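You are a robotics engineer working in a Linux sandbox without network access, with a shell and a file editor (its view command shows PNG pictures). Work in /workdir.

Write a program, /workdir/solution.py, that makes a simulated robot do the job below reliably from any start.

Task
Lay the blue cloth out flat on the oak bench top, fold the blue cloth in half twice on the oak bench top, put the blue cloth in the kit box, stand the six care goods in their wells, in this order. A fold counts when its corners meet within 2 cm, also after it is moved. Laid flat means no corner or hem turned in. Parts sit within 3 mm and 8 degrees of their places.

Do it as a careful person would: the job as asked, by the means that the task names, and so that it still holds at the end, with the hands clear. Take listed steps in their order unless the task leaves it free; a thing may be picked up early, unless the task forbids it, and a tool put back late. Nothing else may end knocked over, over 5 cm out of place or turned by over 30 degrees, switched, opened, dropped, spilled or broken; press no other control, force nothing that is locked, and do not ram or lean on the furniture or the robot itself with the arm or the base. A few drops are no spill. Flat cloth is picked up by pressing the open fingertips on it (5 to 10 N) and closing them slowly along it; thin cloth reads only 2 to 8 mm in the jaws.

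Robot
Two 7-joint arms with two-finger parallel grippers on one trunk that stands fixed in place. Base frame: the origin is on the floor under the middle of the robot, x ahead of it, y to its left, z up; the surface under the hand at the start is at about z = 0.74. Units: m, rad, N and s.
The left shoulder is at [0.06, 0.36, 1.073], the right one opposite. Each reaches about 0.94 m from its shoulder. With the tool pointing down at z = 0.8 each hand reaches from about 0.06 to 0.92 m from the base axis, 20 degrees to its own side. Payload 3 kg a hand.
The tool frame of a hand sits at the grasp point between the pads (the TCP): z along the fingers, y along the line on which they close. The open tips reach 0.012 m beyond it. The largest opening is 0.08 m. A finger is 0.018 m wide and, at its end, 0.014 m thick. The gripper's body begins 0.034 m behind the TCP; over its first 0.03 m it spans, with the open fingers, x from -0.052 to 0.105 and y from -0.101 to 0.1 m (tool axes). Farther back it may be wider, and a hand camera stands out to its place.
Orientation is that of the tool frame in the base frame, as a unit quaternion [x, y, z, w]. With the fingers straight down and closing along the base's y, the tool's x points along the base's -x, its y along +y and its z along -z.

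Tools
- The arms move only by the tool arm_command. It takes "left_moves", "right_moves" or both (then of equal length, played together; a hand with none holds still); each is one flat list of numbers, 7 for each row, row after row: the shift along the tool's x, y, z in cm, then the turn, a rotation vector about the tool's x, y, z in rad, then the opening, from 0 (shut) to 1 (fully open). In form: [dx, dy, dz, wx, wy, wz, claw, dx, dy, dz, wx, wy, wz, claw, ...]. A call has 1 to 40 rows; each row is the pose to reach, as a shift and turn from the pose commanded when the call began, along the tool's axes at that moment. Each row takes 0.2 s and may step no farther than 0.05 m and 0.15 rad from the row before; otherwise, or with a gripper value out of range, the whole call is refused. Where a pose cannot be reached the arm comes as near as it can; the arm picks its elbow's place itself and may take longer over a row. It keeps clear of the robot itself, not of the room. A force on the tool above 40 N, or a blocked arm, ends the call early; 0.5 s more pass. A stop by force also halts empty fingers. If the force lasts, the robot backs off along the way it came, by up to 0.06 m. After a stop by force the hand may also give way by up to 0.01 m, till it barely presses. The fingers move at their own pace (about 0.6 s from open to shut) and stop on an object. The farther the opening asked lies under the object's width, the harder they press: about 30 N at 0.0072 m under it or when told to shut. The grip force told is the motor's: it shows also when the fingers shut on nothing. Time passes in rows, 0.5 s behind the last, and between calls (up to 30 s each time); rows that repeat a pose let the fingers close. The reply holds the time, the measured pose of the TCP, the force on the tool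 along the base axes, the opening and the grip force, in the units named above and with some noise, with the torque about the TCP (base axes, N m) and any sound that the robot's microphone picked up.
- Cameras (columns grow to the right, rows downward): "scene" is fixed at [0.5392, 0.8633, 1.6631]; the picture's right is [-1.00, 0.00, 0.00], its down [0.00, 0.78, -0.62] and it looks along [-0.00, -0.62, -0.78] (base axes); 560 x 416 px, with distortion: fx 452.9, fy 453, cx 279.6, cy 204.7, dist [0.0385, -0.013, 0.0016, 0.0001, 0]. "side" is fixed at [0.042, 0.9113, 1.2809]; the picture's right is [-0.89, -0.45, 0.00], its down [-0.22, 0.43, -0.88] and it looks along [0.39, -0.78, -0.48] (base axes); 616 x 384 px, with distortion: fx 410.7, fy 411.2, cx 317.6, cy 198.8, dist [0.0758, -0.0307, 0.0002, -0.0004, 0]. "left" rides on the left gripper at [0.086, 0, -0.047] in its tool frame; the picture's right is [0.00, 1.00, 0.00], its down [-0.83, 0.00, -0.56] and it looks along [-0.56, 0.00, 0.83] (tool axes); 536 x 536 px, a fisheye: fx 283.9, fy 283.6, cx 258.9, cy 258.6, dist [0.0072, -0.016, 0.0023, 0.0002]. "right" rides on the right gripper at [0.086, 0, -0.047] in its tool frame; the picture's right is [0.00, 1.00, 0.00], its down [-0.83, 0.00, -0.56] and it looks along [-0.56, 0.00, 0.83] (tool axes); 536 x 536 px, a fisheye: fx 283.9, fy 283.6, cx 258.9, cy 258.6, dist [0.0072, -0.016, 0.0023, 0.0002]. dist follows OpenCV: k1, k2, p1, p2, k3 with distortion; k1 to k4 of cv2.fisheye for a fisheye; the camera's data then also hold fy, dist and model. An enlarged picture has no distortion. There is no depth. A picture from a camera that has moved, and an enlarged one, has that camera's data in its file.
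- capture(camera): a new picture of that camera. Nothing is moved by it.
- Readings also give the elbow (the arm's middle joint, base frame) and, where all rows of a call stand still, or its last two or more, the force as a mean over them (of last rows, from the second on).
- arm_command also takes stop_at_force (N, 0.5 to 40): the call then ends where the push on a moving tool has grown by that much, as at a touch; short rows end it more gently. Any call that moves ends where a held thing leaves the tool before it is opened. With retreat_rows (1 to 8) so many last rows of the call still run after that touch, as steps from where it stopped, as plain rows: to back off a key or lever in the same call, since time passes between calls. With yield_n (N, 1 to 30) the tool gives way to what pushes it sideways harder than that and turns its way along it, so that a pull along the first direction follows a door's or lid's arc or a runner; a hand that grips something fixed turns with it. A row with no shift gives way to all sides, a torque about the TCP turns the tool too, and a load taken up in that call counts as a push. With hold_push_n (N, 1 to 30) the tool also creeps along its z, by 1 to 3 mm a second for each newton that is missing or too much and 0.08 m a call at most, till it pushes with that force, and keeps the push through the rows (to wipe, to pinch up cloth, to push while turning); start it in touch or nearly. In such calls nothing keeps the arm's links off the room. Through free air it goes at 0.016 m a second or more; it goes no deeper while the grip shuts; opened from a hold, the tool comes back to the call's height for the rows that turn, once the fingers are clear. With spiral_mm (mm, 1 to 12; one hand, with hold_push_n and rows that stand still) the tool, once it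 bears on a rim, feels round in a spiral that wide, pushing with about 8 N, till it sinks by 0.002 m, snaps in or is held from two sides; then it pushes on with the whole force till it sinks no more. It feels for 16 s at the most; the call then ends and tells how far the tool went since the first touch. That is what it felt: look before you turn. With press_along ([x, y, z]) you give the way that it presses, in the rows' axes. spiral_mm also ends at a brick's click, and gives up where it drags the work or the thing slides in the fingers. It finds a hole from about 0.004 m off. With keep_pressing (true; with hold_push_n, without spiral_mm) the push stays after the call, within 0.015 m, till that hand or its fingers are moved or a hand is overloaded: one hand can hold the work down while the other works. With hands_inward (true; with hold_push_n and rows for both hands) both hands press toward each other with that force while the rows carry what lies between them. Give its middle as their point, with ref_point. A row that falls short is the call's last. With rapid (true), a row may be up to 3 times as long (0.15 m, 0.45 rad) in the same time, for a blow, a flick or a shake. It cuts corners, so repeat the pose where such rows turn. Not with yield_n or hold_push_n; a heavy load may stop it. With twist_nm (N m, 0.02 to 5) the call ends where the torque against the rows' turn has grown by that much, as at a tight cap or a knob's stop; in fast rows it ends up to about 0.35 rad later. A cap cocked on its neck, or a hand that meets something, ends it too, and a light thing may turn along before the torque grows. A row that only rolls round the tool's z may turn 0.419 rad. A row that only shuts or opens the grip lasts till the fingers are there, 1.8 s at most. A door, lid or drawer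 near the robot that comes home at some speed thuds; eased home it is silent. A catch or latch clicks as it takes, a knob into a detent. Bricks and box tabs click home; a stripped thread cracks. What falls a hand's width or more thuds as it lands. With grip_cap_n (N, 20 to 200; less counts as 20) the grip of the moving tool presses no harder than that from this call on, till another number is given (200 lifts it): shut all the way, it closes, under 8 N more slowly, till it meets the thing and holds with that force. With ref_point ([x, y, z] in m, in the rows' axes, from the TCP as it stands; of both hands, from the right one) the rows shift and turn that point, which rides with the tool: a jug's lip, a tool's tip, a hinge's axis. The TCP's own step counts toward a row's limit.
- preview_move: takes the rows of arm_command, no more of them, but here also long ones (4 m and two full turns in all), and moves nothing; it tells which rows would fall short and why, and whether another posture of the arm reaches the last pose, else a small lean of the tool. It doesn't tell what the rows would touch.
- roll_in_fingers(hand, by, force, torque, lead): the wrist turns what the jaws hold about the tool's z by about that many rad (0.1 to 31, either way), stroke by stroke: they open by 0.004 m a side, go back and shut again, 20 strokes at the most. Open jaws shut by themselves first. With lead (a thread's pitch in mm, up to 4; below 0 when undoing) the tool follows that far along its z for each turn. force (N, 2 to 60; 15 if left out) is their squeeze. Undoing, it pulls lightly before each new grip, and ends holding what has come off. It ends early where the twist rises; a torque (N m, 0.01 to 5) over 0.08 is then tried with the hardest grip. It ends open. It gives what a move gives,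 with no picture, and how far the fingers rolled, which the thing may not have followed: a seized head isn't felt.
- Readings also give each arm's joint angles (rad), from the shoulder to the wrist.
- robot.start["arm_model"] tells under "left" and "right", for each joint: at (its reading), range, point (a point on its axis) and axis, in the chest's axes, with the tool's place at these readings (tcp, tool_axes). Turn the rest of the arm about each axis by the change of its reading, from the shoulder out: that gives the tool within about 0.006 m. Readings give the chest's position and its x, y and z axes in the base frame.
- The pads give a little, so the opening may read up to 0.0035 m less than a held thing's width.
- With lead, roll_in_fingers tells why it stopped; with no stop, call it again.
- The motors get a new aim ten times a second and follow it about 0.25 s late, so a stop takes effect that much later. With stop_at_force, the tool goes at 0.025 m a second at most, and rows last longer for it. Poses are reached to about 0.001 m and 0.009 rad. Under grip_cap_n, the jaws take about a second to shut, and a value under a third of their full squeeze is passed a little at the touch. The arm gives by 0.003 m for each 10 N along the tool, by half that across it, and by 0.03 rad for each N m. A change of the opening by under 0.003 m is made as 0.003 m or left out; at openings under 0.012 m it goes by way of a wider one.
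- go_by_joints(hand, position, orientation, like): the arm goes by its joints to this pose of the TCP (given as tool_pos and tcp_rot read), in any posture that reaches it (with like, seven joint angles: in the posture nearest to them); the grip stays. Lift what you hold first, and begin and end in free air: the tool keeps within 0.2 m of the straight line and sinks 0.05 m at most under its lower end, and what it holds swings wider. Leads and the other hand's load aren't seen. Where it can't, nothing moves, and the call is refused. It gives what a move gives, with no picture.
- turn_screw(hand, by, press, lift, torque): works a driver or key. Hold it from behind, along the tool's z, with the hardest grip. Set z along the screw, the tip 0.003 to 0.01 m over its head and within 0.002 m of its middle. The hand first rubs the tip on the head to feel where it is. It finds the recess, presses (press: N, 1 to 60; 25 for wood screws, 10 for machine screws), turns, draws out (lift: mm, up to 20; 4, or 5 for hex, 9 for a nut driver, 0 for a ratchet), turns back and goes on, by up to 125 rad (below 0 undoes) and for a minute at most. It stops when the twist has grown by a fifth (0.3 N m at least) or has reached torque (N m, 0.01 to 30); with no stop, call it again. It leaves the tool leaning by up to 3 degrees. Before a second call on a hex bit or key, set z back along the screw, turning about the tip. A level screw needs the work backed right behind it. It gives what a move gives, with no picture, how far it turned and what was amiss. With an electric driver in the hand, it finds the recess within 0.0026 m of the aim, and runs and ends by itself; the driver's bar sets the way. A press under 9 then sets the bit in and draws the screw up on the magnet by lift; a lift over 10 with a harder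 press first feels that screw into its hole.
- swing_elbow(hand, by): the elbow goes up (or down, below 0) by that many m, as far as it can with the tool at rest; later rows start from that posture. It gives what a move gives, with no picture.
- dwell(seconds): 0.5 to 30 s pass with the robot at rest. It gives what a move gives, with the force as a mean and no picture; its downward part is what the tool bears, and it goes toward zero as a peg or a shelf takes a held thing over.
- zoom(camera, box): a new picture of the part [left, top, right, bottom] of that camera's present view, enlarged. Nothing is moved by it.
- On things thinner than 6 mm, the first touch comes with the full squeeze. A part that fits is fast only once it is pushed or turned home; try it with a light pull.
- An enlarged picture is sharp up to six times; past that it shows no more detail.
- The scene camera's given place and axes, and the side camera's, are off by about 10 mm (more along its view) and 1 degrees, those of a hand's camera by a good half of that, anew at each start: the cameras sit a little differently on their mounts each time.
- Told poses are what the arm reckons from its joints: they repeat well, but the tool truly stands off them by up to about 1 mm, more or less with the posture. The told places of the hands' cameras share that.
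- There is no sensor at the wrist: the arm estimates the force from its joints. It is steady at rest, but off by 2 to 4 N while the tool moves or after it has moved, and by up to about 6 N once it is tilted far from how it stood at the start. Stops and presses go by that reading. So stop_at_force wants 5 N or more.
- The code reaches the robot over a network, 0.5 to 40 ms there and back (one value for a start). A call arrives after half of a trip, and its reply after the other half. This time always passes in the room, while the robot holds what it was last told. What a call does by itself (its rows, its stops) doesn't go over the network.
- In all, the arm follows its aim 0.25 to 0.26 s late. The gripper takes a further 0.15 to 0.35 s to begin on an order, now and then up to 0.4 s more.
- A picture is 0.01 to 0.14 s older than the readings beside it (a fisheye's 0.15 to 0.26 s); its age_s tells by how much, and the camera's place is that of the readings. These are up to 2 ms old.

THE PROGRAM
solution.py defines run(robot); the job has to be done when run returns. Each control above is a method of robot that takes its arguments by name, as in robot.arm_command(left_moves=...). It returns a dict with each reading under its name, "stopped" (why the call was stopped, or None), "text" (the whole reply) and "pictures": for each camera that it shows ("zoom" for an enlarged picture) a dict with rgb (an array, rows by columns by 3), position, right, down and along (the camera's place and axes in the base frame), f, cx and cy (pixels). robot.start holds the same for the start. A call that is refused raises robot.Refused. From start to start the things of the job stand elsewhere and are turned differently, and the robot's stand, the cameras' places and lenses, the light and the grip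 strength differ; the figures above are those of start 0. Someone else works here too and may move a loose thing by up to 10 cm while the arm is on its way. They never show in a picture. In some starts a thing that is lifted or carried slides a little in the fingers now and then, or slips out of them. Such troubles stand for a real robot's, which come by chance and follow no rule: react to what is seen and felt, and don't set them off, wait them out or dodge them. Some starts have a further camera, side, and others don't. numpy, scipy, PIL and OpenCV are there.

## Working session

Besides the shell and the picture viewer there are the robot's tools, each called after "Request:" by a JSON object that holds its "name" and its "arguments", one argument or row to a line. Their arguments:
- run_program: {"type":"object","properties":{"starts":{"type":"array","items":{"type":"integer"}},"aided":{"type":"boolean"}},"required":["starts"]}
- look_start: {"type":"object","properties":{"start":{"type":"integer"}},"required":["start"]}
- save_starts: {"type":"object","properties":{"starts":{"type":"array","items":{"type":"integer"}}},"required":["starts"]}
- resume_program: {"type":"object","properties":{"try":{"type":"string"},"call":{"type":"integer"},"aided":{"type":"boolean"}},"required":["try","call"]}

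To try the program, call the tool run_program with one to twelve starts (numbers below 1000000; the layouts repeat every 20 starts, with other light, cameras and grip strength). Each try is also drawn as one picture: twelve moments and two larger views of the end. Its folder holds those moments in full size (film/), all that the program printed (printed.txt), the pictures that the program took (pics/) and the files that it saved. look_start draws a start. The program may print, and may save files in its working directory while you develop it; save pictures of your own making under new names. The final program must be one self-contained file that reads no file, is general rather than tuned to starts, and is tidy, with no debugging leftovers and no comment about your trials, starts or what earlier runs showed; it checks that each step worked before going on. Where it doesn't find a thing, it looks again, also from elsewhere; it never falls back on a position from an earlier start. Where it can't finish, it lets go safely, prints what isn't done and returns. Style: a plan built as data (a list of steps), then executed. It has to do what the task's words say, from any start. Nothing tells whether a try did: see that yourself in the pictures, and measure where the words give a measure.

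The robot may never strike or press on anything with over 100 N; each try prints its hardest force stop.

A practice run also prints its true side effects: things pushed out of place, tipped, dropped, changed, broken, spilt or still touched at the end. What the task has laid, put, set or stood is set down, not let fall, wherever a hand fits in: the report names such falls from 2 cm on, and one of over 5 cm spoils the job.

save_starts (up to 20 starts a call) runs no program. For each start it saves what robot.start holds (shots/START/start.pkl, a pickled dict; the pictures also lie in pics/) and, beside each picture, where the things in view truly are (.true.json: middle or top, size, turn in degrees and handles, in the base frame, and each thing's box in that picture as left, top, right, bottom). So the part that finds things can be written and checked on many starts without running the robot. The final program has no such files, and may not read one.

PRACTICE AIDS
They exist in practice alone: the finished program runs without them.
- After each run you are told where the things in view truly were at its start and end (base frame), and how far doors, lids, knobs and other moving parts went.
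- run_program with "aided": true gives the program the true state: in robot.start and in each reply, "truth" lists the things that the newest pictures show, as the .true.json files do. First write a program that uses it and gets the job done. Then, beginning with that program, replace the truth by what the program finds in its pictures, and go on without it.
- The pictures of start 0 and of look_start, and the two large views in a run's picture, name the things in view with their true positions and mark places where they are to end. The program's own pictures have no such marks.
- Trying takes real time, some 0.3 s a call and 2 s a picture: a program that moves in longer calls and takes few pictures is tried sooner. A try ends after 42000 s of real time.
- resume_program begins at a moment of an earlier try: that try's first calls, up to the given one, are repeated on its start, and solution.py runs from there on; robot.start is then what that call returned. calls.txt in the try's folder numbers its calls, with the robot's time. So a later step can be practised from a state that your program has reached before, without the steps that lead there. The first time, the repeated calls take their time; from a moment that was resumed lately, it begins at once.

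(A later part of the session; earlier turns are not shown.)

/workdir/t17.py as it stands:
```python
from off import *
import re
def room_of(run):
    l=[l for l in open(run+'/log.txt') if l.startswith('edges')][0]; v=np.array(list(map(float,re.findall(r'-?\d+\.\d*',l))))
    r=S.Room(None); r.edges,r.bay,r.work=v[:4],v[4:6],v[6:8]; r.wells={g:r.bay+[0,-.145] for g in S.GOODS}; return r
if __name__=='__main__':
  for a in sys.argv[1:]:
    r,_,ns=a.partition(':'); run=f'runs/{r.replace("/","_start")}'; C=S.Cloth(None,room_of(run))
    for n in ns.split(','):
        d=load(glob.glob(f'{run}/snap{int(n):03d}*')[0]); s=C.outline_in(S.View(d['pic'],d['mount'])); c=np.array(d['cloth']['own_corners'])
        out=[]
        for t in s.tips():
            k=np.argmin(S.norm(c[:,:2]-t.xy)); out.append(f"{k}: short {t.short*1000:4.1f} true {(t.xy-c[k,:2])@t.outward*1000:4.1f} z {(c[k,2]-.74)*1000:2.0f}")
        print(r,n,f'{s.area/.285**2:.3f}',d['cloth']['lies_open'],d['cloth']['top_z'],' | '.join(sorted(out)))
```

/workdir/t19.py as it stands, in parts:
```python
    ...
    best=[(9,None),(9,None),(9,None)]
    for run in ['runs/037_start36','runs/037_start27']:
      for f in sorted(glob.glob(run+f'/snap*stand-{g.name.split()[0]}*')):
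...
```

```bash
cd /workdir; cat dev/hooks.py dev/res.py dev/full.py; cat dev/fold.py; cat mock.py; cat lg.sh; cat t23.py t14.py
```

```text
# ================= development hooks
import time as _time, pickle as _pickle
_T0=_time.time(); _N=[0,0]; _ARMS=[None]; TAG=['']
def log(*a):
    with open('log.txt','a') as f, np.printoptions(precision=4,suppress=True,linewidth=200): print(*a,file=f)
def truth(name):
    for t in _ARMS[0].readings.get('truth') or []:
        if t['name']==name: return t
_TR={}
_call=Arms.call
def _logged(self,control,**kw):
    _ARMS[0]=self
    try: r=_call(self,control,**kw)
    except Trouble as e:
        log('REFUSED',control,e); raise
    _N[0]+=1
    for t in r.get('truth') or []: _TR[t['name']]=t
    if control in('capture','zoom'):
        _N[1]+=1; cam=kw['camera']; c=truth('blue cloth')
        _pickle.dump({'pic':r['pictures'][cam if control=='capture' else 'zoom'],'cloth':c,'mount':self.mount.get(cam),'truth':r.get('truth'),'st':{k:v for k,v in self.readings.items() if k not in('pictures','text','truth')}},open(f'snap{_N[1]:03d}_{TAG[0]}_{cam}.pkl','wb'))
        log(f'#{_N[0]} snap{_N[1]} {cam} {TAG[0]}',(c.get('own_corners'),c.get('lies_open'),c.get('top_z')) if c else '')
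    else:
        hs=[h for h in HANDS if h+'_moves' in kw or kw.get('hand')==h]
        n=max([len(kw.get(h+'_moves',[]))//7 for h in HANDS])
        msg=f"#{_N[0]} {control if control!='arm_command' else ''} n={n} {({k:v for k,v in kw.items() if 'moves' not in k}) or ''} real={_time.time()-_T0:.0f} clk={r.get('clock')}"
        if control=='preview_move': msg+=' '+r['text']
        else:
            for h in hs: msg+=f" {h[0].upper()}={np.round(self.pose(h)[:6],4).tolist()} F={r.get(h+'_force')} o={r.get(h+'_opening')} g={r.get(h+'_gripper_force')}"
            if r.get('stopped'): msg+=' STOP '+str(r['stopped'])[:200]
            extra=[l for l in r['text'].split('\n') if any(w in l for w in('short','reach','sound','heard','limit','left the')) and not r.get('stopped')]
            if extra: msg+='\nTEXT '+' | '.join(extra)[:400]
        log(msg)
    return r
Arms.call=_logged
_STARTS={(0.6581,0.2306):0,(0.4804,0.0669):1,(0.483,0.0473):2,(0.5956,0.2632):3,(0.676,0.1743):4,(0.5148,0.1834):5,(0.4802,0.0689):6,(0.5914,0.1984):7,(0.4807,0.2654):8,(0.5423,0.1109):9,(0.6035,0.1539):10,(0.6719,0.0375):11,(0.5235,0.2892):12,(0.5981,0.2269):13,(0.5152,0.0684):14,(0.603,0.1384):15,(0.4085,-0.0387):16,(0.4698,0.2728):17,(0.6165,0.19):18,(0.4077,0.0501):19}
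def start_id(robot):
    p=np.array(robot.start['left_tool_pos'][:2]); return min(_STARTS.items(),key=lambda kv:np.linalg.norm(p-kv[0]))[1]
def thing(robot,name):
    return [t for t in robot.start['truth'] if t['name']==name][0]

def report(tag,s=None):
    t=_TR['blue cloth']; c=np.array(t['own_corners'])
    log('SHAPE',tag,*(('area',round(s.area/CLOTH_SIDE**2,3),'frame',np.int32(norm(np.array(s.sides))*1000),'miss',int(s.missing*1000),*((np.int32(s.spans(1)*1000),np.int32(s.spans(2)[:2]*1000)) if s.shows_four_corners() else ())) if s else ()),'| open',t['lies_open'],'top',t['top_z'],np.int32([1000*norm(c[i]-c[j]) for i,j in((0,1),(1,2),(2,3),(3,0),(0,2),(1,3))]),np.int32(np.round((c-c.mean(0))[:,:2]*1000)).tolist())
def rebuild(robot,base,gaps=None):
    import glob,re
    a=Arms(robot); room=Room(a); d=f'/workdir/runs/{base}'
    for h in HANDS: a.mount[h]=_pickle.load(open(sorted(glob.glob(f'{d}/snap*see*_{h}.pkl'))[-1],'rb'))['mount']
    l=[l for l in open(d+'/log.txt') if l.startswith('edges')][0]; v=np.array(list(map(float,re.findall(r'-?\d+\.\d*',l))))
    room.edges,room.bay,room.work=v[:4],v[4:6],v[6:8]; a.walls=(v[1]+.005,v[2]-.005)
    room.wells={g:room.bay+[0,-.145] for g in GOODS}
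    for f in sorted(glob.glob(f'{d}/snap*.pkl')):
        for t in _pickle.load(open(f,'rb'))['truth'] or []: _TR[t['name']]=t
    room.goods={g:np.array(_TR[g.name]['centre'][:2]) for g in GOODS}
    C=Cloth(a,room); C.shape=True
    a.asked_gap={h:a.gap(h) if a.gap(h)>.01 else 0.0 for h in HANDS}
    return a,room,C
def variant():
    import fcntl
    with open('/workdir/queue.txt','r+') as f:
        fcntl.flock(f,fcntl.LOCK_EX); L=f.read().strip().split('\n'); f.seek(0); f.truncate(); f.write('\n'.join(L[1:]))
    log('VARIANT',L[0]); return eval('dict('+L[0]+')')
V={}
def hang(arms,poses,start,way):
    arms.look(list(poses)[-1])
    if 'blue cloth' in _TR:
        c=np.array(_TR['blue cloth']['own_corners']); log('hang',np.int32(np.c_[turned(c[:,:2]-start,-heading(way)),c[:,2]-BENCH_Z-.17]*1000).tolist())
_survey=Room.survey
def _s(self):
    _survey(self); log('edges',self.edges,'bay',self.bay,'work',self.work)
Room.survey=_s
def topple(robot):
    a=Arms(robot); room=Room(a); room.survey(); G=Goods(a,room); R='right'; rng=np.random.default_rng(start_id(robot))
    order=sorted(GOODS,key=lambda g:-room.goods[g][1])
    for k,g in enumerate(order):
        TAG[0]='top'; G.take(g); xy=np.array([room.work[0]-.08+.11*(k%3),.10-.11*(k//3)]); yaw=middle_yaw(R,xy)+rng.uniform(-1.2,1.2)
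        p=pitched(xy,BENCH_Z+.07,yaw,.75,0.); a.travel({R:p}); a.set_gap([R],.07); a.go({R:[shifted(a.pose(R),(0,0),.06)]}); a.call('dwell',seconds=2)
        TAG[0]='lying'; a.travel({R:view_pose(xy,yaw,.25)},rest=1); a.look(R); xy=np.array(_TR[g.name]['centre'][:2]); room.goods[g]=xy
        a.travel({R:view_pose(xy,yaw,.17)},rest=1); a.look(R); log('LYING',_TR[g.name])
    log('CALL',_N[0])
_run=run
def run(robot):
    sid=start_id(robot); V.update(gather=sid%2,once=1)
    if sid in(7,12): return topple(robot)
    _run(robot)
    for g in GOODS: t=_TR[g.name]; log('END',g.name,t['centre'],t.get('tilt'))
def fold(self,centre,across,pair_end,facing,end,gap,force=7,sweep=.13,low=.105,wipe=True):
    arms=self.arms; turn=wrap(pair_end-heading(across)); width=norm(across); way=unit(facing)
    found=self.pinch_pair([(centre+SIDE[h]*across/2,heading(across),gap) for h in HANDS])
    if not found: raise Trouble('no pair')
    poses=found[1]; log('FOLD',[np.array(p) for p in poses.values()],turn)
    self.pinch(poses,force=force)
    top=BENCH_Z+.165; start=end-way*(sweep+.12)
    arms.go(self.carry(poses,[(centre,top,0,width)]+[(centre+(start-centre)*k,top,turn*k,width) for k in(.33,.67,1)]),step=.025,rest=2)
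    self.check_hold(HANDS)
    arms.look('left'); c=np.array(_TR['blue cloth']['own_corners']); log('hang',np.int32(np.c_[turned(c[:,:2]-start,-facing),c[:,2]-top]*1000).tolist())
    arms.go(self.carry(poses,[(start,BENCH_Z+.15,turn,width),(end-.12*way,BENCH_Z+low,turn,width),(end-.015*way,TOUCH_Z+.012,turn,width),(end,TOUCH_Z+.003,turn,width)]),step=.025)
    if wipe: self.slip_off(HANDS,way)
    else:
        arms.set_gap(HANDS,.02); arms.go({h:[within_reach(h,shifted(arms.pose(h),SIDE[h]*.03*unit(pair_end),.08))] for h in HANDS},step=.02)
    self.spine=(end,facing)
def midline(s):
    c=np.array([v.xy for v in s.corners]); m=(c+np.roll(c,-1,0))/2
    across=max((m[0]-m[2],m[1]-m[3]),key=lambda d:abs(d[1])); return c.mean(0),across*np.sign(across[1])*(1-.044/norm(across))
def drag(self,lift=.055,back=.012,ahead=.04,tip=.003):
    arms,room=self.arms,self.room; R='right'; xy,facing=self.spine; way=unit(facing); gap=back+ahead
    pose=min((p for c,p in self.pinch_poses(R,xy+way*(ahead-back)/2,facing+np.pi/2,gap)),key=lambda p:abs(pitch_of(p))+.01*abs(p.yaw))
    pose=pose._replace(z=BENCH_Z+TIP+tip); self.come_down({R:pose})
    arms.go({R:[shifted(pose,(xy-xy_of(pose))*k)._replace(gap=gap*(1-k)) for k in np.linspace(0,1,7)]},rest=3); log('regrip',arms.gap(R)); arms.look(R)
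    self.check_hold([R]); pose=arms.pose(R); into=unit(room.box_heading()); turn=wrap(room.box_heading()-facing)
    at=lambda d,z,k=1:Pose(*(room.bay+into*d),z,pose.yaw+turn*k,0,0,0.)
    z=BENCH_Z+TIP+lift
    arms.go({R:[shifted(pose,way*.03,.015),at(-.17,z),at(-.06,z)]},step=.02); arms.look(R); arms.call('capture',camera='scene')
    arms.go({R:[at(-.01,z),at(.04,BENCH_Z+TIP+.016),at(.052,BENCH_Z+TIP+.011)]},step=.02)
    arms.set_gap([R],.018); arms.go({R:[shifted(arms.pose(R),(0,0),.1)]},step=.02)
def strip_line(s,toward):
    c=np.array([v.xy for v in s.corners]); m=(c+np.roll(c,-1,0))/2
    across=min((m[0]-m[2],m[1]-m[3]),key=norm); return c.mean(0),across*np.sign(across@toward)
def fold_one(self,centre,across,facing,end,gap,force=7,sweep=.16,low=.095,stroke=0,roll=0):
    arms=self.arms; R='right'; way=unit(facing); turn=wrap(facing+np.pi/2-heading(across),0,np.pi)
    pose=self.pinch_poses(R,centre,heading(across),gap)[0][1]; log('FOLD1',np.array(pose),turn)
    self.pinch({R:pose},force=force); top=BENCH_Z+.165; start=end-way*(sweep+.12)
    at=lambda xy,z,k=1:within_reach(R,Pose(*xy,z,pose.yaw+turn*k,0,0,0.))
    arms.go({R:[at(centre,top,0),at(start,top)]},step=.025,rest=2)
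    arms.look(R); c=np.array(_TR['blue cloth']['own_corners']); log('hang',np.int32(np.c_[turned(c[:,:2]-start,-facing),c[:,2]-top]*1000).tolist())
    lean=lambda p,k:p._replace(lean_x=p.lean_x-way[0]*k,lean_y=p.lean_y-way[1]*k)
    if roll:
        h=BENCH_Z+.103*np.sin(roll)-.034*np.cos(roll)+.012
        arms.go({R:[at(start,BENCH_Z+.15),lean(at(end-.12*way,BENCH_Z+low),roll),lean(at(end-.02*way,h),roll),lean(at(end,h),roll)]},step=.025)
        arms.set_gap([R],.016); arms.go({R:[shifted(arms.pose(R),way*.02,.005),shifted(arms.pose(R),way*.05,.05)]},step=.015); self.spine=(end,facing); return
    arms.go({R:[at(start,BENCH_Z+.15),at(end-.12*way,BENCH_Z+low),at(end-.015*way,TOUCH_Z+.012),at(end,TOUCH_Z+.003)]},step=.025)
    arms.set_gap([R],.02)
    if stroke:
        arms.move({R:[shifted(arms.pose(R),way*stroke)]},step=.003,lead=7,hold_push_n=4)
    arms.go({R:[shifted(arms.pose(R),(0,0),.08)]},step=.02); self.spine=(end,facing)
def drag2(self,s,deep=.022,gap=.034,force=6,lift=.055,last=.062):
    arms,room=self.arms,self.room; R='right'; into=unit(room.box_heading())
    c=np.array([v.xy for v in s.corners]); a,b=c[np.argsort(-c@into)[:2]]; way=unit(wrap(heading(a-b)+np.pi/2,heading(into),np.pi))
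    edge=s.points[np.abs(cross(s.points-(a+b)/2,way))<.01]; edge=edge[np.argmax(edge@way)]; line=(a+b)/2+way*((edge-(a+b)/2)@way-deep)
    pose=self.pinch_poses(R,line+way*gap/2,heading(way)+np.pi/2,gap)[0][1]
    self.pinch({R:pose._replace(z=pose.z+.004)},{R:-way*gap/2},force); arms.look(R)
    pose=arms.pose(R); turn=wrap(heading(into)-heading(way))
    at=lambda d,z,k=1:Pose(*(room.bay+into*d),z,pose.yaw+turn*k,0,0,0.)
    z=BENCH_Z+TIP+lift
    arms.go({R:[shifted(pose,way*.03,.005),at(-.17,z),at(-.06,z),at(-.02,z),at(.045,BENCH_Z+TIP+.016),at(last,BENCH_Z+TIP+.011)]},step=.02)
    arms.set_gap([R],.024); arms.go({R:[shifted(arms.pose(R),(0,0),.1)]},step=.02)
def gather(self,poses,force=9,narrow=.028,up=.016):
    arms=self.arms; self.come_down(poses)
    arms.move({h:[p] for h,p in poses.items()},rest=5,hold_push_n=force)
    arms.move({h:[p._replace(z=arms.pose(h).z,gap=g) for g in np.linspace(p.gap,narrow,4)] for h,p in poses.items()},lead=2,rest=5,hold_push_n=force)
    arms.move({h:[shifted(arms.pose(h),(0,0),up)] for h in poses},step=.006,rest=1)
    arms.set_gap(poses,0.); log('gathered',{h:arms.gap(h) for h in poses})
def fold_g(self,centre,across,facing,end,gap=.08,sweep=.16,low=.105,rel=.02,zend=.003,**g):
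    arms=self.arms; R='right'; way=unit(facing); turn=wrap(facing+np.pi/2-heading(across),0,np.pi)
    pose=self.pinch_poses(R,centre,heading(across),gap)[0][1]; log('FOLD1',np.array(pose),turn)
    gather(self,{R:pose},**g); top=BENCH_Z+.17; start=end-way*(sweep+.13)
    at=lambda xy,z,k=1:within_reach(R,Pose(*xy,z,pose.yaw+turn*k,0,0,0.))
    arms.go({R:[at(centre,top,0),at(start,top)]},step=.025,rest=2)
    arms.look(R); c=np.array(_TR['blue cloth']['own_corners']); log('hang',arms.gap(R),np.int32(np.c_[turned(c[:,:2]-start,-facing),c[:,2]-top]*1000).tolist())
    arms.go({R:[at(start,BENCH_Z+.16),at(end-.13*way,BENCH_Z+low),at(end-.015*way,TOUCH_Z+.012),at(end,TOUCH_Z+zend)]},step=.025)
    arms.set_gap([R],rel)
    arms.go({R:[shifted(arms.pose(R),(0,0),.08)]},step=.02); self.spine=(end,facing)
from off import *
from scipy.spatial.transform import Rotation as Rot
S.log=lambda *a:None; S.report=lambda *a:None; S.hang=lambda *a:None; S.V={'gather':1}
class Robot:
    class Refused(Exception): pass
    def __init__(s):
        s.start={}; s.bad=[]; s.rows=0
        for h in S.HANDS:
            p=S.parked(h); s.start.update({h+'_tool_pos':list(p[:3]),h+'_tcp_rot':[0,1,0,0],h+'_opening':.08,h+'_force':[0,0,0],h+'_joint angles':[0]*7})
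        s.st=dict(s.start)
    def arm_command(s,**k):
        for h in S.HANDS:
            if h+'_moves' not in k: continue
            r=np.array(k[h+'_moves']).reshape(-1,7); R=Rot.from_quat(s.st[h+'_tcp_rot']); p=np.array(s.st[h+'_tool_pos']); s.rows+=len(r)
            d=np.diff(np.r_[np.zeros((1,7)),r],axis=0); assert len(r)<=40 and S.norm(d[:,:3]).max()<=5 and S.norm(d[:,3:6]).max()<=.15,(d,)
            if 'stop_at_force' in k: r=r[:1]
            for q in r:
                s.st.update({h+'_tool_pos':list(p+R.apply(q[:3]/100)),h+'_tcp_rot':(R*Rot.from_rotvec(q[3:6])).as_quat().tolist(),h+'_opening':max(q[6]*.08,.002)})
                s.arms.readings.update(s.st); P=s.arms.pose(h); w=S.norm(S.wrist_of(h,P))
                if not S.in_reach(h,P): s.bad.append((s.tag,h,np.round(P[:4],2).tolist(),round(w,3)))
        return dict(s.st,stopped=None)
def rect(c,a,b,ang=0,cut=0):
    P=[(-a/2,-b/2),(a/2,-b/2)]+([(a/2,b/2-cut),(a/2-cut,b/2)] if cut else [(a/2,b/2)])+[(-a/2,b/2)]
    return S.Shape(S.turned(np.array(P),ang)+c)
def world(sid):
    T=true(sid); R=Robot(); a=S.Arms(R); R.arms=a; room=S.Room(a); b=np.array(T['oak bench top'].get('top',T['oak bench top'].get('centre'))[:2])
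    room.edges=np.array([b[0]-.35,b[0]+.35,b[1]-.6,b[1]+.6]); a.walls=(room.edges[1]+.005,room.edges[2]-.005)
    k=T['kit box']; room.bay=np.array(k.get('top',k.get('centre'))[:2]); room.wells={g:room.bay+[0,-.145] for g in S.GOODS}
    room.work=np.array([max(room.edges[0]+.045,.385)+.1425,max(room.bay[1]+.091+.055+.1425,.08)])
    room.goods={g:np.array(T[g.name]['centre'][:2]) for g in S.GOODS if g.name in T}
    room.moved=[g for g,xy in room.goods.items() if room.in_cloths_way(xy)]
    for g in room.moved: room.goods[g]=S.Goods(a,room).free_spot(g)
    room.look_at_box=lambda:None
    return R,a,room
if __name__=='__main__':
  for sid in range(20):
    try: R,a,room=world(sid)
    except KeyError as e: print(sid,'no',e); continue
    C=S.Cloth(a,room); Sp=S.Spreader(C); F=S.Folder(C); w=room.work; nxt=[None]
    def see(around=None): C.shape=nxt[0]; return nxt[0]
    C.see=see; end=np.array([room.bay[0],max(room.bay[1]+.171,0)])
    ops=[('sm1',lambda:Sp.improve(rect(w,.275,.275)),None),('sm2',lambda:Sp.improve(rect(w,.275,.275)),None),('flip',lambda:Sp.improve(rect(w,.28,.28,0,.02)),None),('lay',lambda:Sp.improve(rect(w,.28,.28,3.1,.04)),None),
         ('towbox',lambda:Sp.tow(rect(room.bay,.14,.14)),None),('towmid',lambda:Sp.tow(rect(w,.14,.14)),None),
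         ('f1',lambda:(setattr(C,'shape',rect(w,.283,.283,.05)),F.fold_first()),rect(w-[.015,0],.144,.286)),('f2',F.fold_second,rect(end+[0,.07],.146,.146)),('stow',F.stow,rect(room.bay,.146,.146))]
    out=[]
    for tag,f,n in ops:
        R.tag=tag; nxt[0]=n
        try: f()
        except S.Trouble as e: out.append((tag,str(e)))
    worst={}
    for t,h,p,wd in R.bad: worst[t,h]=(p,wd)
    print(sid,room.bay,w,len(room.moved),out,worst)
#!/bin/sh
# lg.sh RUN START : non-call lines of a log
grep -v '^#\|^left_\|^right_\|^left\|^righ' runs/$1_start$2/log.txt | sed 's/np.float64//g; s/Pose(.*yaw=(\(.\{5\}\).*lean_x=(\(.\{5\}\).*lean_y=(\(.\{5\}\).*gap[^)]*)/yaw \1 \2 \3/' | cut -c1-${3:-170}
from t17 import *
# t23.py cols px run/start:first-last ... : spreading rounds as plans with the action taken from each
cols,N=int(sys.argv[1]),int(sys.argv[2]); ims=[]
for a in sys.argv[3:]:
    r,_,ns=a.partition(':'); run=f'runs/{r.replace("/","_start")}'; lo,hi=map(int,(ns or '0-99').split('-')); L=open(run+'/log.txt').read().split('\n'); k=-1
    for i,l in enumerate(L):
        if ' snap' in l: n=int(l.split(' snap')[1].split()[0])
        if l.startswith('SHAPE'):
            k+=1
            if not lo<=k<=hi: continue
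            d=load(glob.glob(f'{run}/snap{n:03d}*')[0]); v=S.View(d['pic'],d['mount']); c=np.array(d['cloth']['own_corners']); q=np.array(d['cloth']['corners'])[:,:2]; m=(q.max(0)+q.min(0))/2
            half=max(.1,(q.max(0)-q.min(0)).max()/2+.02); g=2*half/N
            p=np.ascontiguousarray(np.clip(v.plan(m-half,m+half,.744,g)[::-1,::-1]*1.3,0,255).astype(np.uint8))[:N,:N].copy()
            U=lambda q:(int(N-(q[1]-m[1]+half)/g),int(N-(q[0]-m[0]+half)/g))
            for j,q in enumerate(c): cv2.circle(p,U(q),2,(255,0,0),-1); cv2.putText(p,f'{j}',(U(q)[0]+3,U(q)[1]-3),0,.38,(160,0,0),1)
            act=next((x for x in L[i+1:i+3] if x and not x.startswith('#')),'')
            for z in re.findall(r'array\(\[([^\]]*)\]',act): cv2.circle(p,U([float(t) for t in z.split(',')[:2]]),6,(0,255,0),1)
            cv2.putText(p,f"{r} {l.split()[1]} {l.split()[3][:4]} {act.split('[')[0][:10]}",(4,14),0,.45,(255,255,0),1); ims.append(p)
grid(ims,cols)
from off import *
# t14.py cols size run/start[:n,n] ... : all (or the numbered) snaps; 'see' snaps and the last one as plans with true corners
cols=int(sys.argv[1]); N=int(sys.argv[2]); ims=[]
for a in sys.argv[3:]:
    r,_,ns=a.partition(':'); run=f'runs/{r.replace("/","_start")}'
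    for f in sorted(glob.glob(run+'/snap*.pkl')):
        name=f.split('/')[-1][4:-4]; n=int(name[:3])
        if ns and str(n) not in ns.split(','): continue
        if not ns and 'see' in name and name.endswith('left'): continue
        d=load(f); rgb=np.asarray(d['pic']['rgb'])
        if 'see' in name and d['cloth'] and d['mount'] is not None:
            v=S.View(d['pic'],d['mount']); c=np.array(d['cloth']['own_corners']); k=np.array(d['cloth']['corners'])[:,:2]; m=(k.max(0)+k.min(0))/2
            half=max(.12,(k.max(0)-k.min(0)).max()/2+.025); g=2*half/N
            p=np.ascontiguousarray(np.clip(v.plan(m-half,m+half,.744,g)[::-1,::-1]*1.25,0,255).astype(np.uint8))[:N,:N].copy()
            U=lambda q:(int(N-(q[1]-m[1]+half)/g),int(N-(q[0]-m[0]+half)/g))
            for j,q in enumerate(c): cv2.circle(p,U(q),2,(255,0,0),-1); cv2.putText(p,f'{j}',(U(q)[0]+3,U(q)[1]-3),0,.38,(160,0,0),1)
        elif name.endswith(('scene','side')):
            P=d['pic']; q=np.array(d['cloth']['centre'] if d['cloth'] else d['st']['right_tool_pos'])-P['position']; z=q@P['along']
            u,w=int(P['cx']+P['f']*q@P['right']/z),int(P['cy']+P['f']*q@P['down']/z)
            p=cv2.resize(np.pad(rgb,((200,200),(200,200),(0,0)))[w+115:w+285,u+115:u+285],(N,N),interpolation=cv2.INTER_CUBIC)
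        else: p=cv2.resize(rgb,(N,N),interpolation=cv2.INTER_AREA)
        cv2.putText(p,f'{r}:{name}',(4,14),0,.42,(255,255,0),1); ims.append(p)
grid(ims,cols)
```

```bash
cd /workdir; ls runs | grep 037; for s in $(ls runs | grep 037 | sed 's/037_start//'); do echo "== $s: $(grep -E '^(SMOOTH|LAY|TOW|TROUBLE)' runs/037_start$s/log.txt | awk '{printf "%s%s ", substr($1,1,2), ($2=="True"?"o":"")}')"; grep '^SHAPE [0-9]' runs/037_start$s/log.txt | awk '{printf "%s ", substr($4,1,4)}'; echo; done
```

```text
037_start20
037_start21
037_start22
037_start23
037_start24
037_start25
037_start27
037_start28
037_start32
037_start33
037_start36
037_start37
== 20: TO LA LA LA SM SM 
0.22 0.22 0.46 0.77 0.86 0.95 0.96 
== 21: LA LA LA TR LA LA LA LAo LA LA LAo LA LA LA LA LA LA LA TR LA LA LA LA LA LA LA LA LA LA LA LA LA LA LA LA LA LA LA LAo LA LA LA LA LA LA LA LA LA LA LA LA LA LA LA LA LA LA LA LA LA LA LA 
0.24 0.54 0.45 0.45 0.84 0.86 0.94 0.70 0.95 0.95 0.77 0.77 0.69 0.72 0.70 0.72 0.63 0.61 0.67 0.80 0.82 0.74 0.28 0.42 0.47 0.51 0.56 0.59 0.60 0.62 0.63 0.61 0.60 0.61 0.63 0.95 0.95 0.79 0.74 0.78 0.77 0.76 0.69 0.71 0.73 0.75 0.75 0.68 0.67 0.68 0.68 0.65 0.69 0.7 0.70 0.67 0.67 0.7 0.64 0.59 
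== 22: LA LA SM SM 
0.24 0.83 0.85 0.93 0.98 
== 23: LA LA LA LA LA LA LA LA LA LA LA LA LA LA LA LA LA LA LA LA LA LA LA LA LA LA LA LA LA LA LA LA SM SM SM SM LA LA LA LA LA LA LA LA LA LA LA LA LAo LA TR LA LA LA LA TR LA LA LA TR LA LA TR LA 
0.23 0.35 0.40 0.42 0.41 0.38 0.37 0.40 0.42 0.41 0.44 0.43 0.43 0.43 0.43 0.43 0.40 0.40 0.43 0.44 0.41 0.41 0.39 0.41 0.39 0.42 0.74 0.78 0.82 0.83 0.83 0.84 0.88 0.86 0.93 0.86 0.92 0.84 0.82 0.78 0.67 0.73 0.67 0.74 0.76 0.70 0.68 0.63 0.84 0.65 0.62 0.60 0.68 0.74 0.70 0.68 0.73 0.67 0.69 0.64 
== 24: LA LA LA LA LA SM LA LA LAo LA SM SM 
0.30 0.60 0.43 0.80 0.87 0.89 0.83 0.87 0.87 0.72 0.92 0.97 0.98 
== 25: TO LA LA SM SM 
0.31 0.29 0.73 0.96 0.96 0.98 
== 27: LA LA LA LA LA SM SM 
0.28 0.50 0.67 0.78 0.86 0.91 0.92 0.96 
== 28: 

== 32: TO LA LA TR 
0.31 0.31 0.72 
== 33: TO LA LA SM LA LA LA LA LA SM SM SM SM LA SM SM 
0.27 0.25 0.71 0.86 0.86 0.91 0.85 0.85 0.83 0.88 0.88 0.95 0.94 0.96 0.94 0.97 0.98 
== 36: LA LA SM SM 
0.28 0.78 0.93 0.98 0.98 
== 37: TO LA LA TR TO LA SM SM 
0.27 0.28 0.37 0.37 0.46 0.85 0.96 0.96 
```

```bash
cd /workdir; python3 t23.py 7 230 037/21:0-13 037/25:0-13
```

```text
(no output)
```

View /workdir/v/s.png

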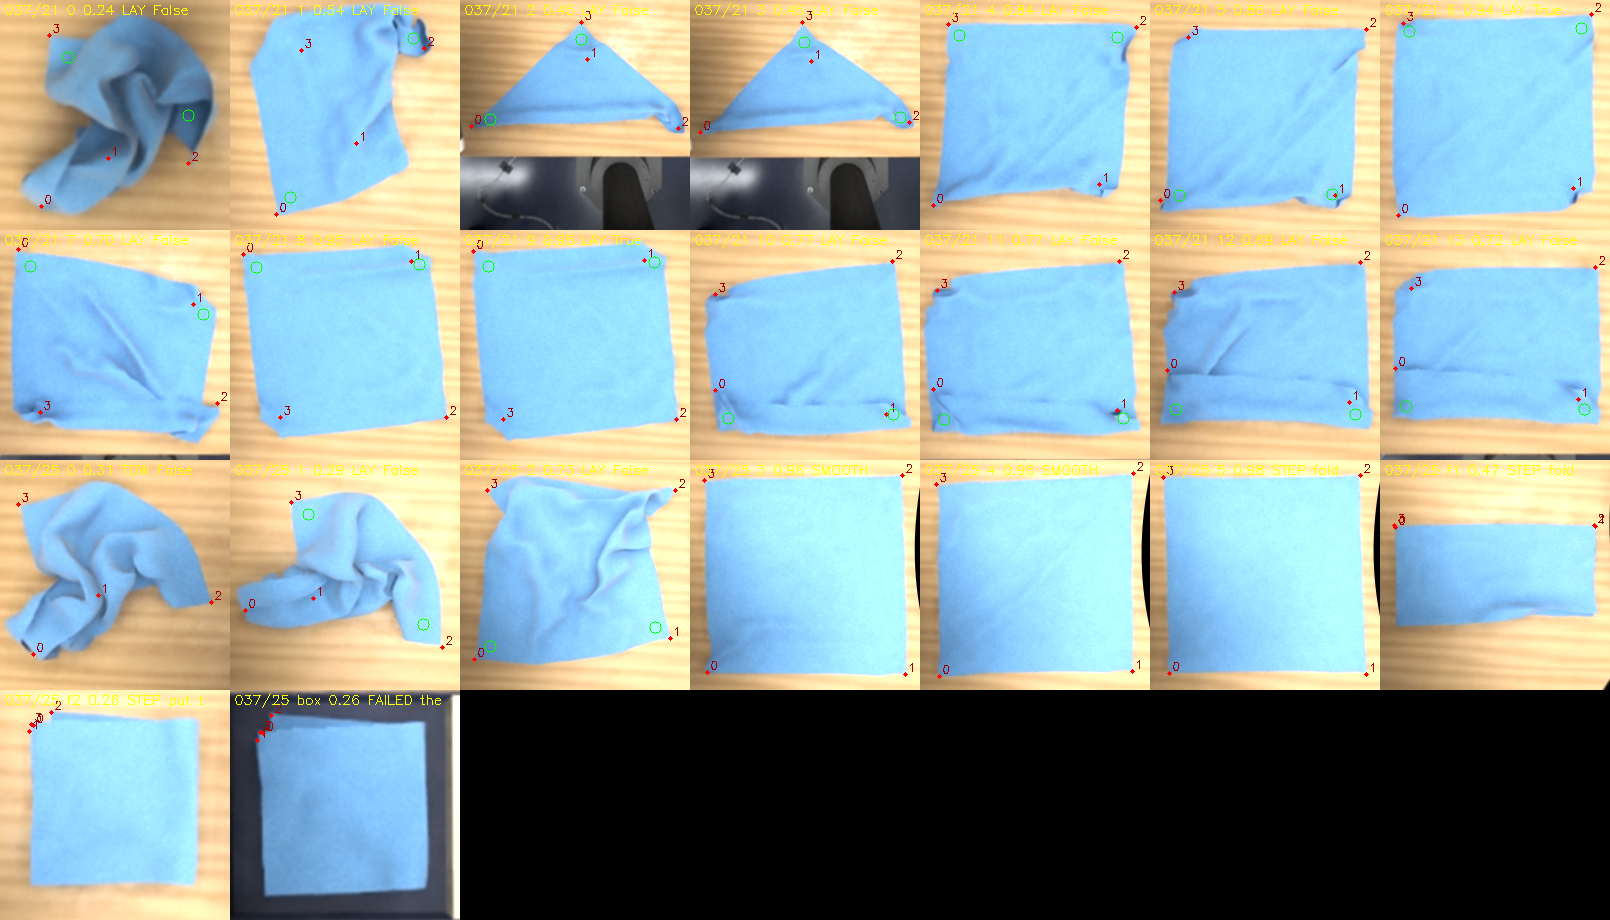

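```bash
cd /workdir; for s in 22 25 36; do awk '/real=/{match($0,/real=[0-9]+/); r=substr($0,RSTART+5,RLENGTH-5); match($0,/clk=[0-9.]+/); c=substr($0,RSTART+4,RLENGTH-4)} /^STEP/{printf "%s/%d %s-%s | ", r, c, $2, $(NF-2)} END{print r, c}' runs/037_start$s/log.txt; done; nproc; cat off.py | head -40; cat src/c_find.py | sed -n 1,60p
```

```text
/0 look-bench | 112/31 get-way | 112/31 get-way | 112/31 get-way | 112/31 get-way | 159/47 get-way | 203/63 get-way | 242/79 get-way | 287/99 get-way | 325/116 get-way | 325/116 get-way | 325/116 lay-flat | 858/205 fold-half | 1092/233 fold-again | 1335/263 put-box | 1526/290 stand-well | 1840/346 stand-well | 2110/400 stand-well | 2385/462 stand-well | 2422/476 stand-well | 2461/492 stand-well | 2496/509 stand-well | 2533/525 stand-well | 2565/541 stand-well | 2801/587 stand-well | 2966/626 stand-well | 2993/637 stand-well | 3037/653 stand-well | 3066/664 stand-well | 3095/675 stand-well | 3123/686 stand-well | 3198/711 check-box | 3210 716.0
/0 look-bench | 97/27 get-way | 97/27 get-way | 97/27 get-way | 177/49 get-way | 177/49 get-way | 177/49 get-way | 177/49 lay-flat | 896/160 fold-half | 1148/190 fold-again | 1398/220 put-box | 1587/258 stand-well | 1681/283 stand-well | 1761/306 stand-well | 2023/347 stand-well | 2245/389 stand-well | 2326/411 stand-well | 2514/452 check-box | 2527 457.7
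/0 look-bench | 103/30 get-way | 103/30 get-way | 103/30 get-way | 103/30 get-way | 103/30 get-way | 103/30 get-way | 103/30 lay-flat | 709/133 fold-half | 972/165 fold-again | 1213/200 put-box | 1428/233 stand-well | 1495/251 stand-well | 1518/258 stand-well | 1538/264 stand-well | 1559/270 stand-well | 1583/276 stand-well | 1611/283 stand-well | 1699/308 stand-well | 1901/366 stand-well | 2115/406 stand-well | 2154/418 stand-well | 2260/447 stand-well | 2376/476 stand-well | 2480/508 stand-well | 2580/539 stand-well | 2686/568 stand-well | 2788/595 stand-well | 2880/622 check-box | 2895 628.2
2
import pickle,glob,sys,numpy as np,cv2,types
from PIL import Image
np.set_printoptions(precision=2,suppress=True,linewidth=200)
S=types.ModuleType('S'); exec(compile(''.join(open(f).read() for f in sorted(glob.glob('src/*.py'))),'src','exec'),S.__dict__)
def load(f): return pickle.load(open(f,'rb'))
def snaps(run,pat): return [load(f) for f in sorted(glob.glob(f'{run}/snap*{pat}*.pkl'))]
def runs(n): return sorted(glob.glob(f'runs/{n:03d}_start*'),key=lambda r:int(r.split('start')[1]))
def true(sid): 
    return {t['name']:t for t in __import__('json').load(open(glob.glob(f'shots/{sid%20}/pics/*scene.true.json')[0]))['things']}
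def grid(ims,cols,out='v/s.png'):
    h=max(i.shape[0] for i in ims);w=max(i.shape[1] for i in ims); W=np.zeros((-(-len(ims)//cols)*h,cols*w,3),np.uint8)
    for k,i in enumerate(ims):
        i=np.clip(i,0,255).astype(np.uint8)
        if i.ndim==2: i=np.dstack([i]*3)
        W[k//cols*h:k//cols*h+i.shape[0],k%cols*w:k%cols*w+i.shape[1]]=i
    Image.fromarray(W).save(out)

# ---------------------------------------------------------------- finding the wells and the goods

INSERT_Z = 0.7635
WELL_FLOOR_Z = 0.744
WELL_PLAY = 0.0015              # a well is this much wider than its good

# hues in degrees; band and cap: profiles (height, radius) of the part that has those hues and of what is above it;
# mark: a height near the top, and how hue, saturation and value count towards telling it from the other end
Good = namedtuple("Good", "name width height hues saturations band cap mark")
PALE, DEEP, DARK = (0, -1, 0), (0, 1, 0), (0, 0, -1)
GOODS = [
    Good("pink polish jar", 0.038, 0.042, (325, 370), (0.22, 0.62),
         ((0.002, 0.019), (0.0425, 0.019)), (), (0.036, DEEP)),
    Good("green silk reel", 0.025, 0.046, (95, 147), (0.28, 1),
         ((0.004, 0.0116), (0.045, 0.0116)), ((0.045, 0.013), (0.046, 0.013)), (0.046, PALE)),
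    Good("purple pearl vial", 0.016, 0.050, (262, 325), (0.25, 1),
         ((0.001, 0.0072), (0.044, 0.0072)), ((0.044, 0.0083), (0.050, 0.0083)), (0.047, PALE)),
    Good("yellow wax stick", 0.020, 0.056, (38, 58), (0.64, 1),
         ((0.002, 0.0093), (0.048, 0.0093)), ((0.048, 0.0105), (0.056, 0.0105)), (0.053, PALE)),
    Good("red dusting brush", 0.014, 0.057, (-6, 20), (0.58, 1),
         ((0.002, 0.0057), (0.038, 0.0057)), ((0.038, 0.007), (0.057, 0.007)), (0.051, DARK)),
    Good("teal wash bottle", 0.031, 0.070, (149, 200), (0.28, 1),
         ((0.003, 0.0147), (0.049, 0.0147), (0.058, 0.0095)), ((0.058, 0.0095), (0.070, 0.0095)), (0.065, PALE)),
]
UP = np.array([0.0, 0.0, 1.0])
# foot: middle of a good's foot; axis: from there towards its top; fit: how well that agrees with the pictures
Placement = namedtuple("Placement", "foot axis fit", defaults=(UP, 0.0))


def find_wells(view, low, high, grain=0.0004):
    """The empty wells in a part of the bench, narrowest first, as rows of x, y and width."""
    plan = view.plan(low, high, INSERT_Z, grain)
    grey = plan.mean(-1)
    size = int(0.044 / grain) | 1
    rim = cv2.blur(cv2.morphologyEx(grey, cv2.MORPH_CLOSE, np.ones((size, size))), (15, 15))
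    dark = (grey < 0.76 * rim).astype(np.uint8)
    _, labels, stats, centres = cv2.connectedComponentsWithStats(dark)
    wells = []
    for (_, _, w, h, area), centre in zip(stats[1:], centres[1:]):
        width = 2 * grain * np.sqrt(area / np.pi)
        if 0.011 < width < 0.048 and 0.62 < area / max(w, h) ** 2 < 0.86:
            xy = low + grain * centre[::-1]
            xy, width, cream = fit_well(view, xy, width)
            if cream:
                wells.append([*xy, width])
    return np.array(sorted(wells, key=lambda well: well[2])).reshape(-1, 3)


def fit_well(view, xy, width):
    """Fits a circle to where a well's dark meets the cream insert."""
    spokes = unit(np.linspace(0, 2 * np.pi, 48, endpoint=False)).T
    radii = width / 2 + np.arange(-0.003, 0.004, 0.0001)
    fan = view.sample(view.colour, at_height(xy + spokes[:, None] * radii[:, None], INSERT_Z))
    rise = cv2.Sobel(cv2.blur(fan.mean(-1), (7, 1)), -1, 1, 0)
    rim = xy + spokes * radii[np.argmax(rise, axis=1), None]
    fit = least_squares(lambda c: norm(rim - c[:2]) - c[2], [*xy, width / 2], loss="cauchy", f_scale=0.0003).x
    around = fan[:, -1]
    cream = (np.abs(warmth(around) - 0.08) < 0.08) & (around[:, 1] > 0.91 * around[:, 0]) & (around[:, 1] > 55)
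    round_ = np.median(np.abs(norm(rim - fit[:2]) - fit[2])) < 0.0008
```

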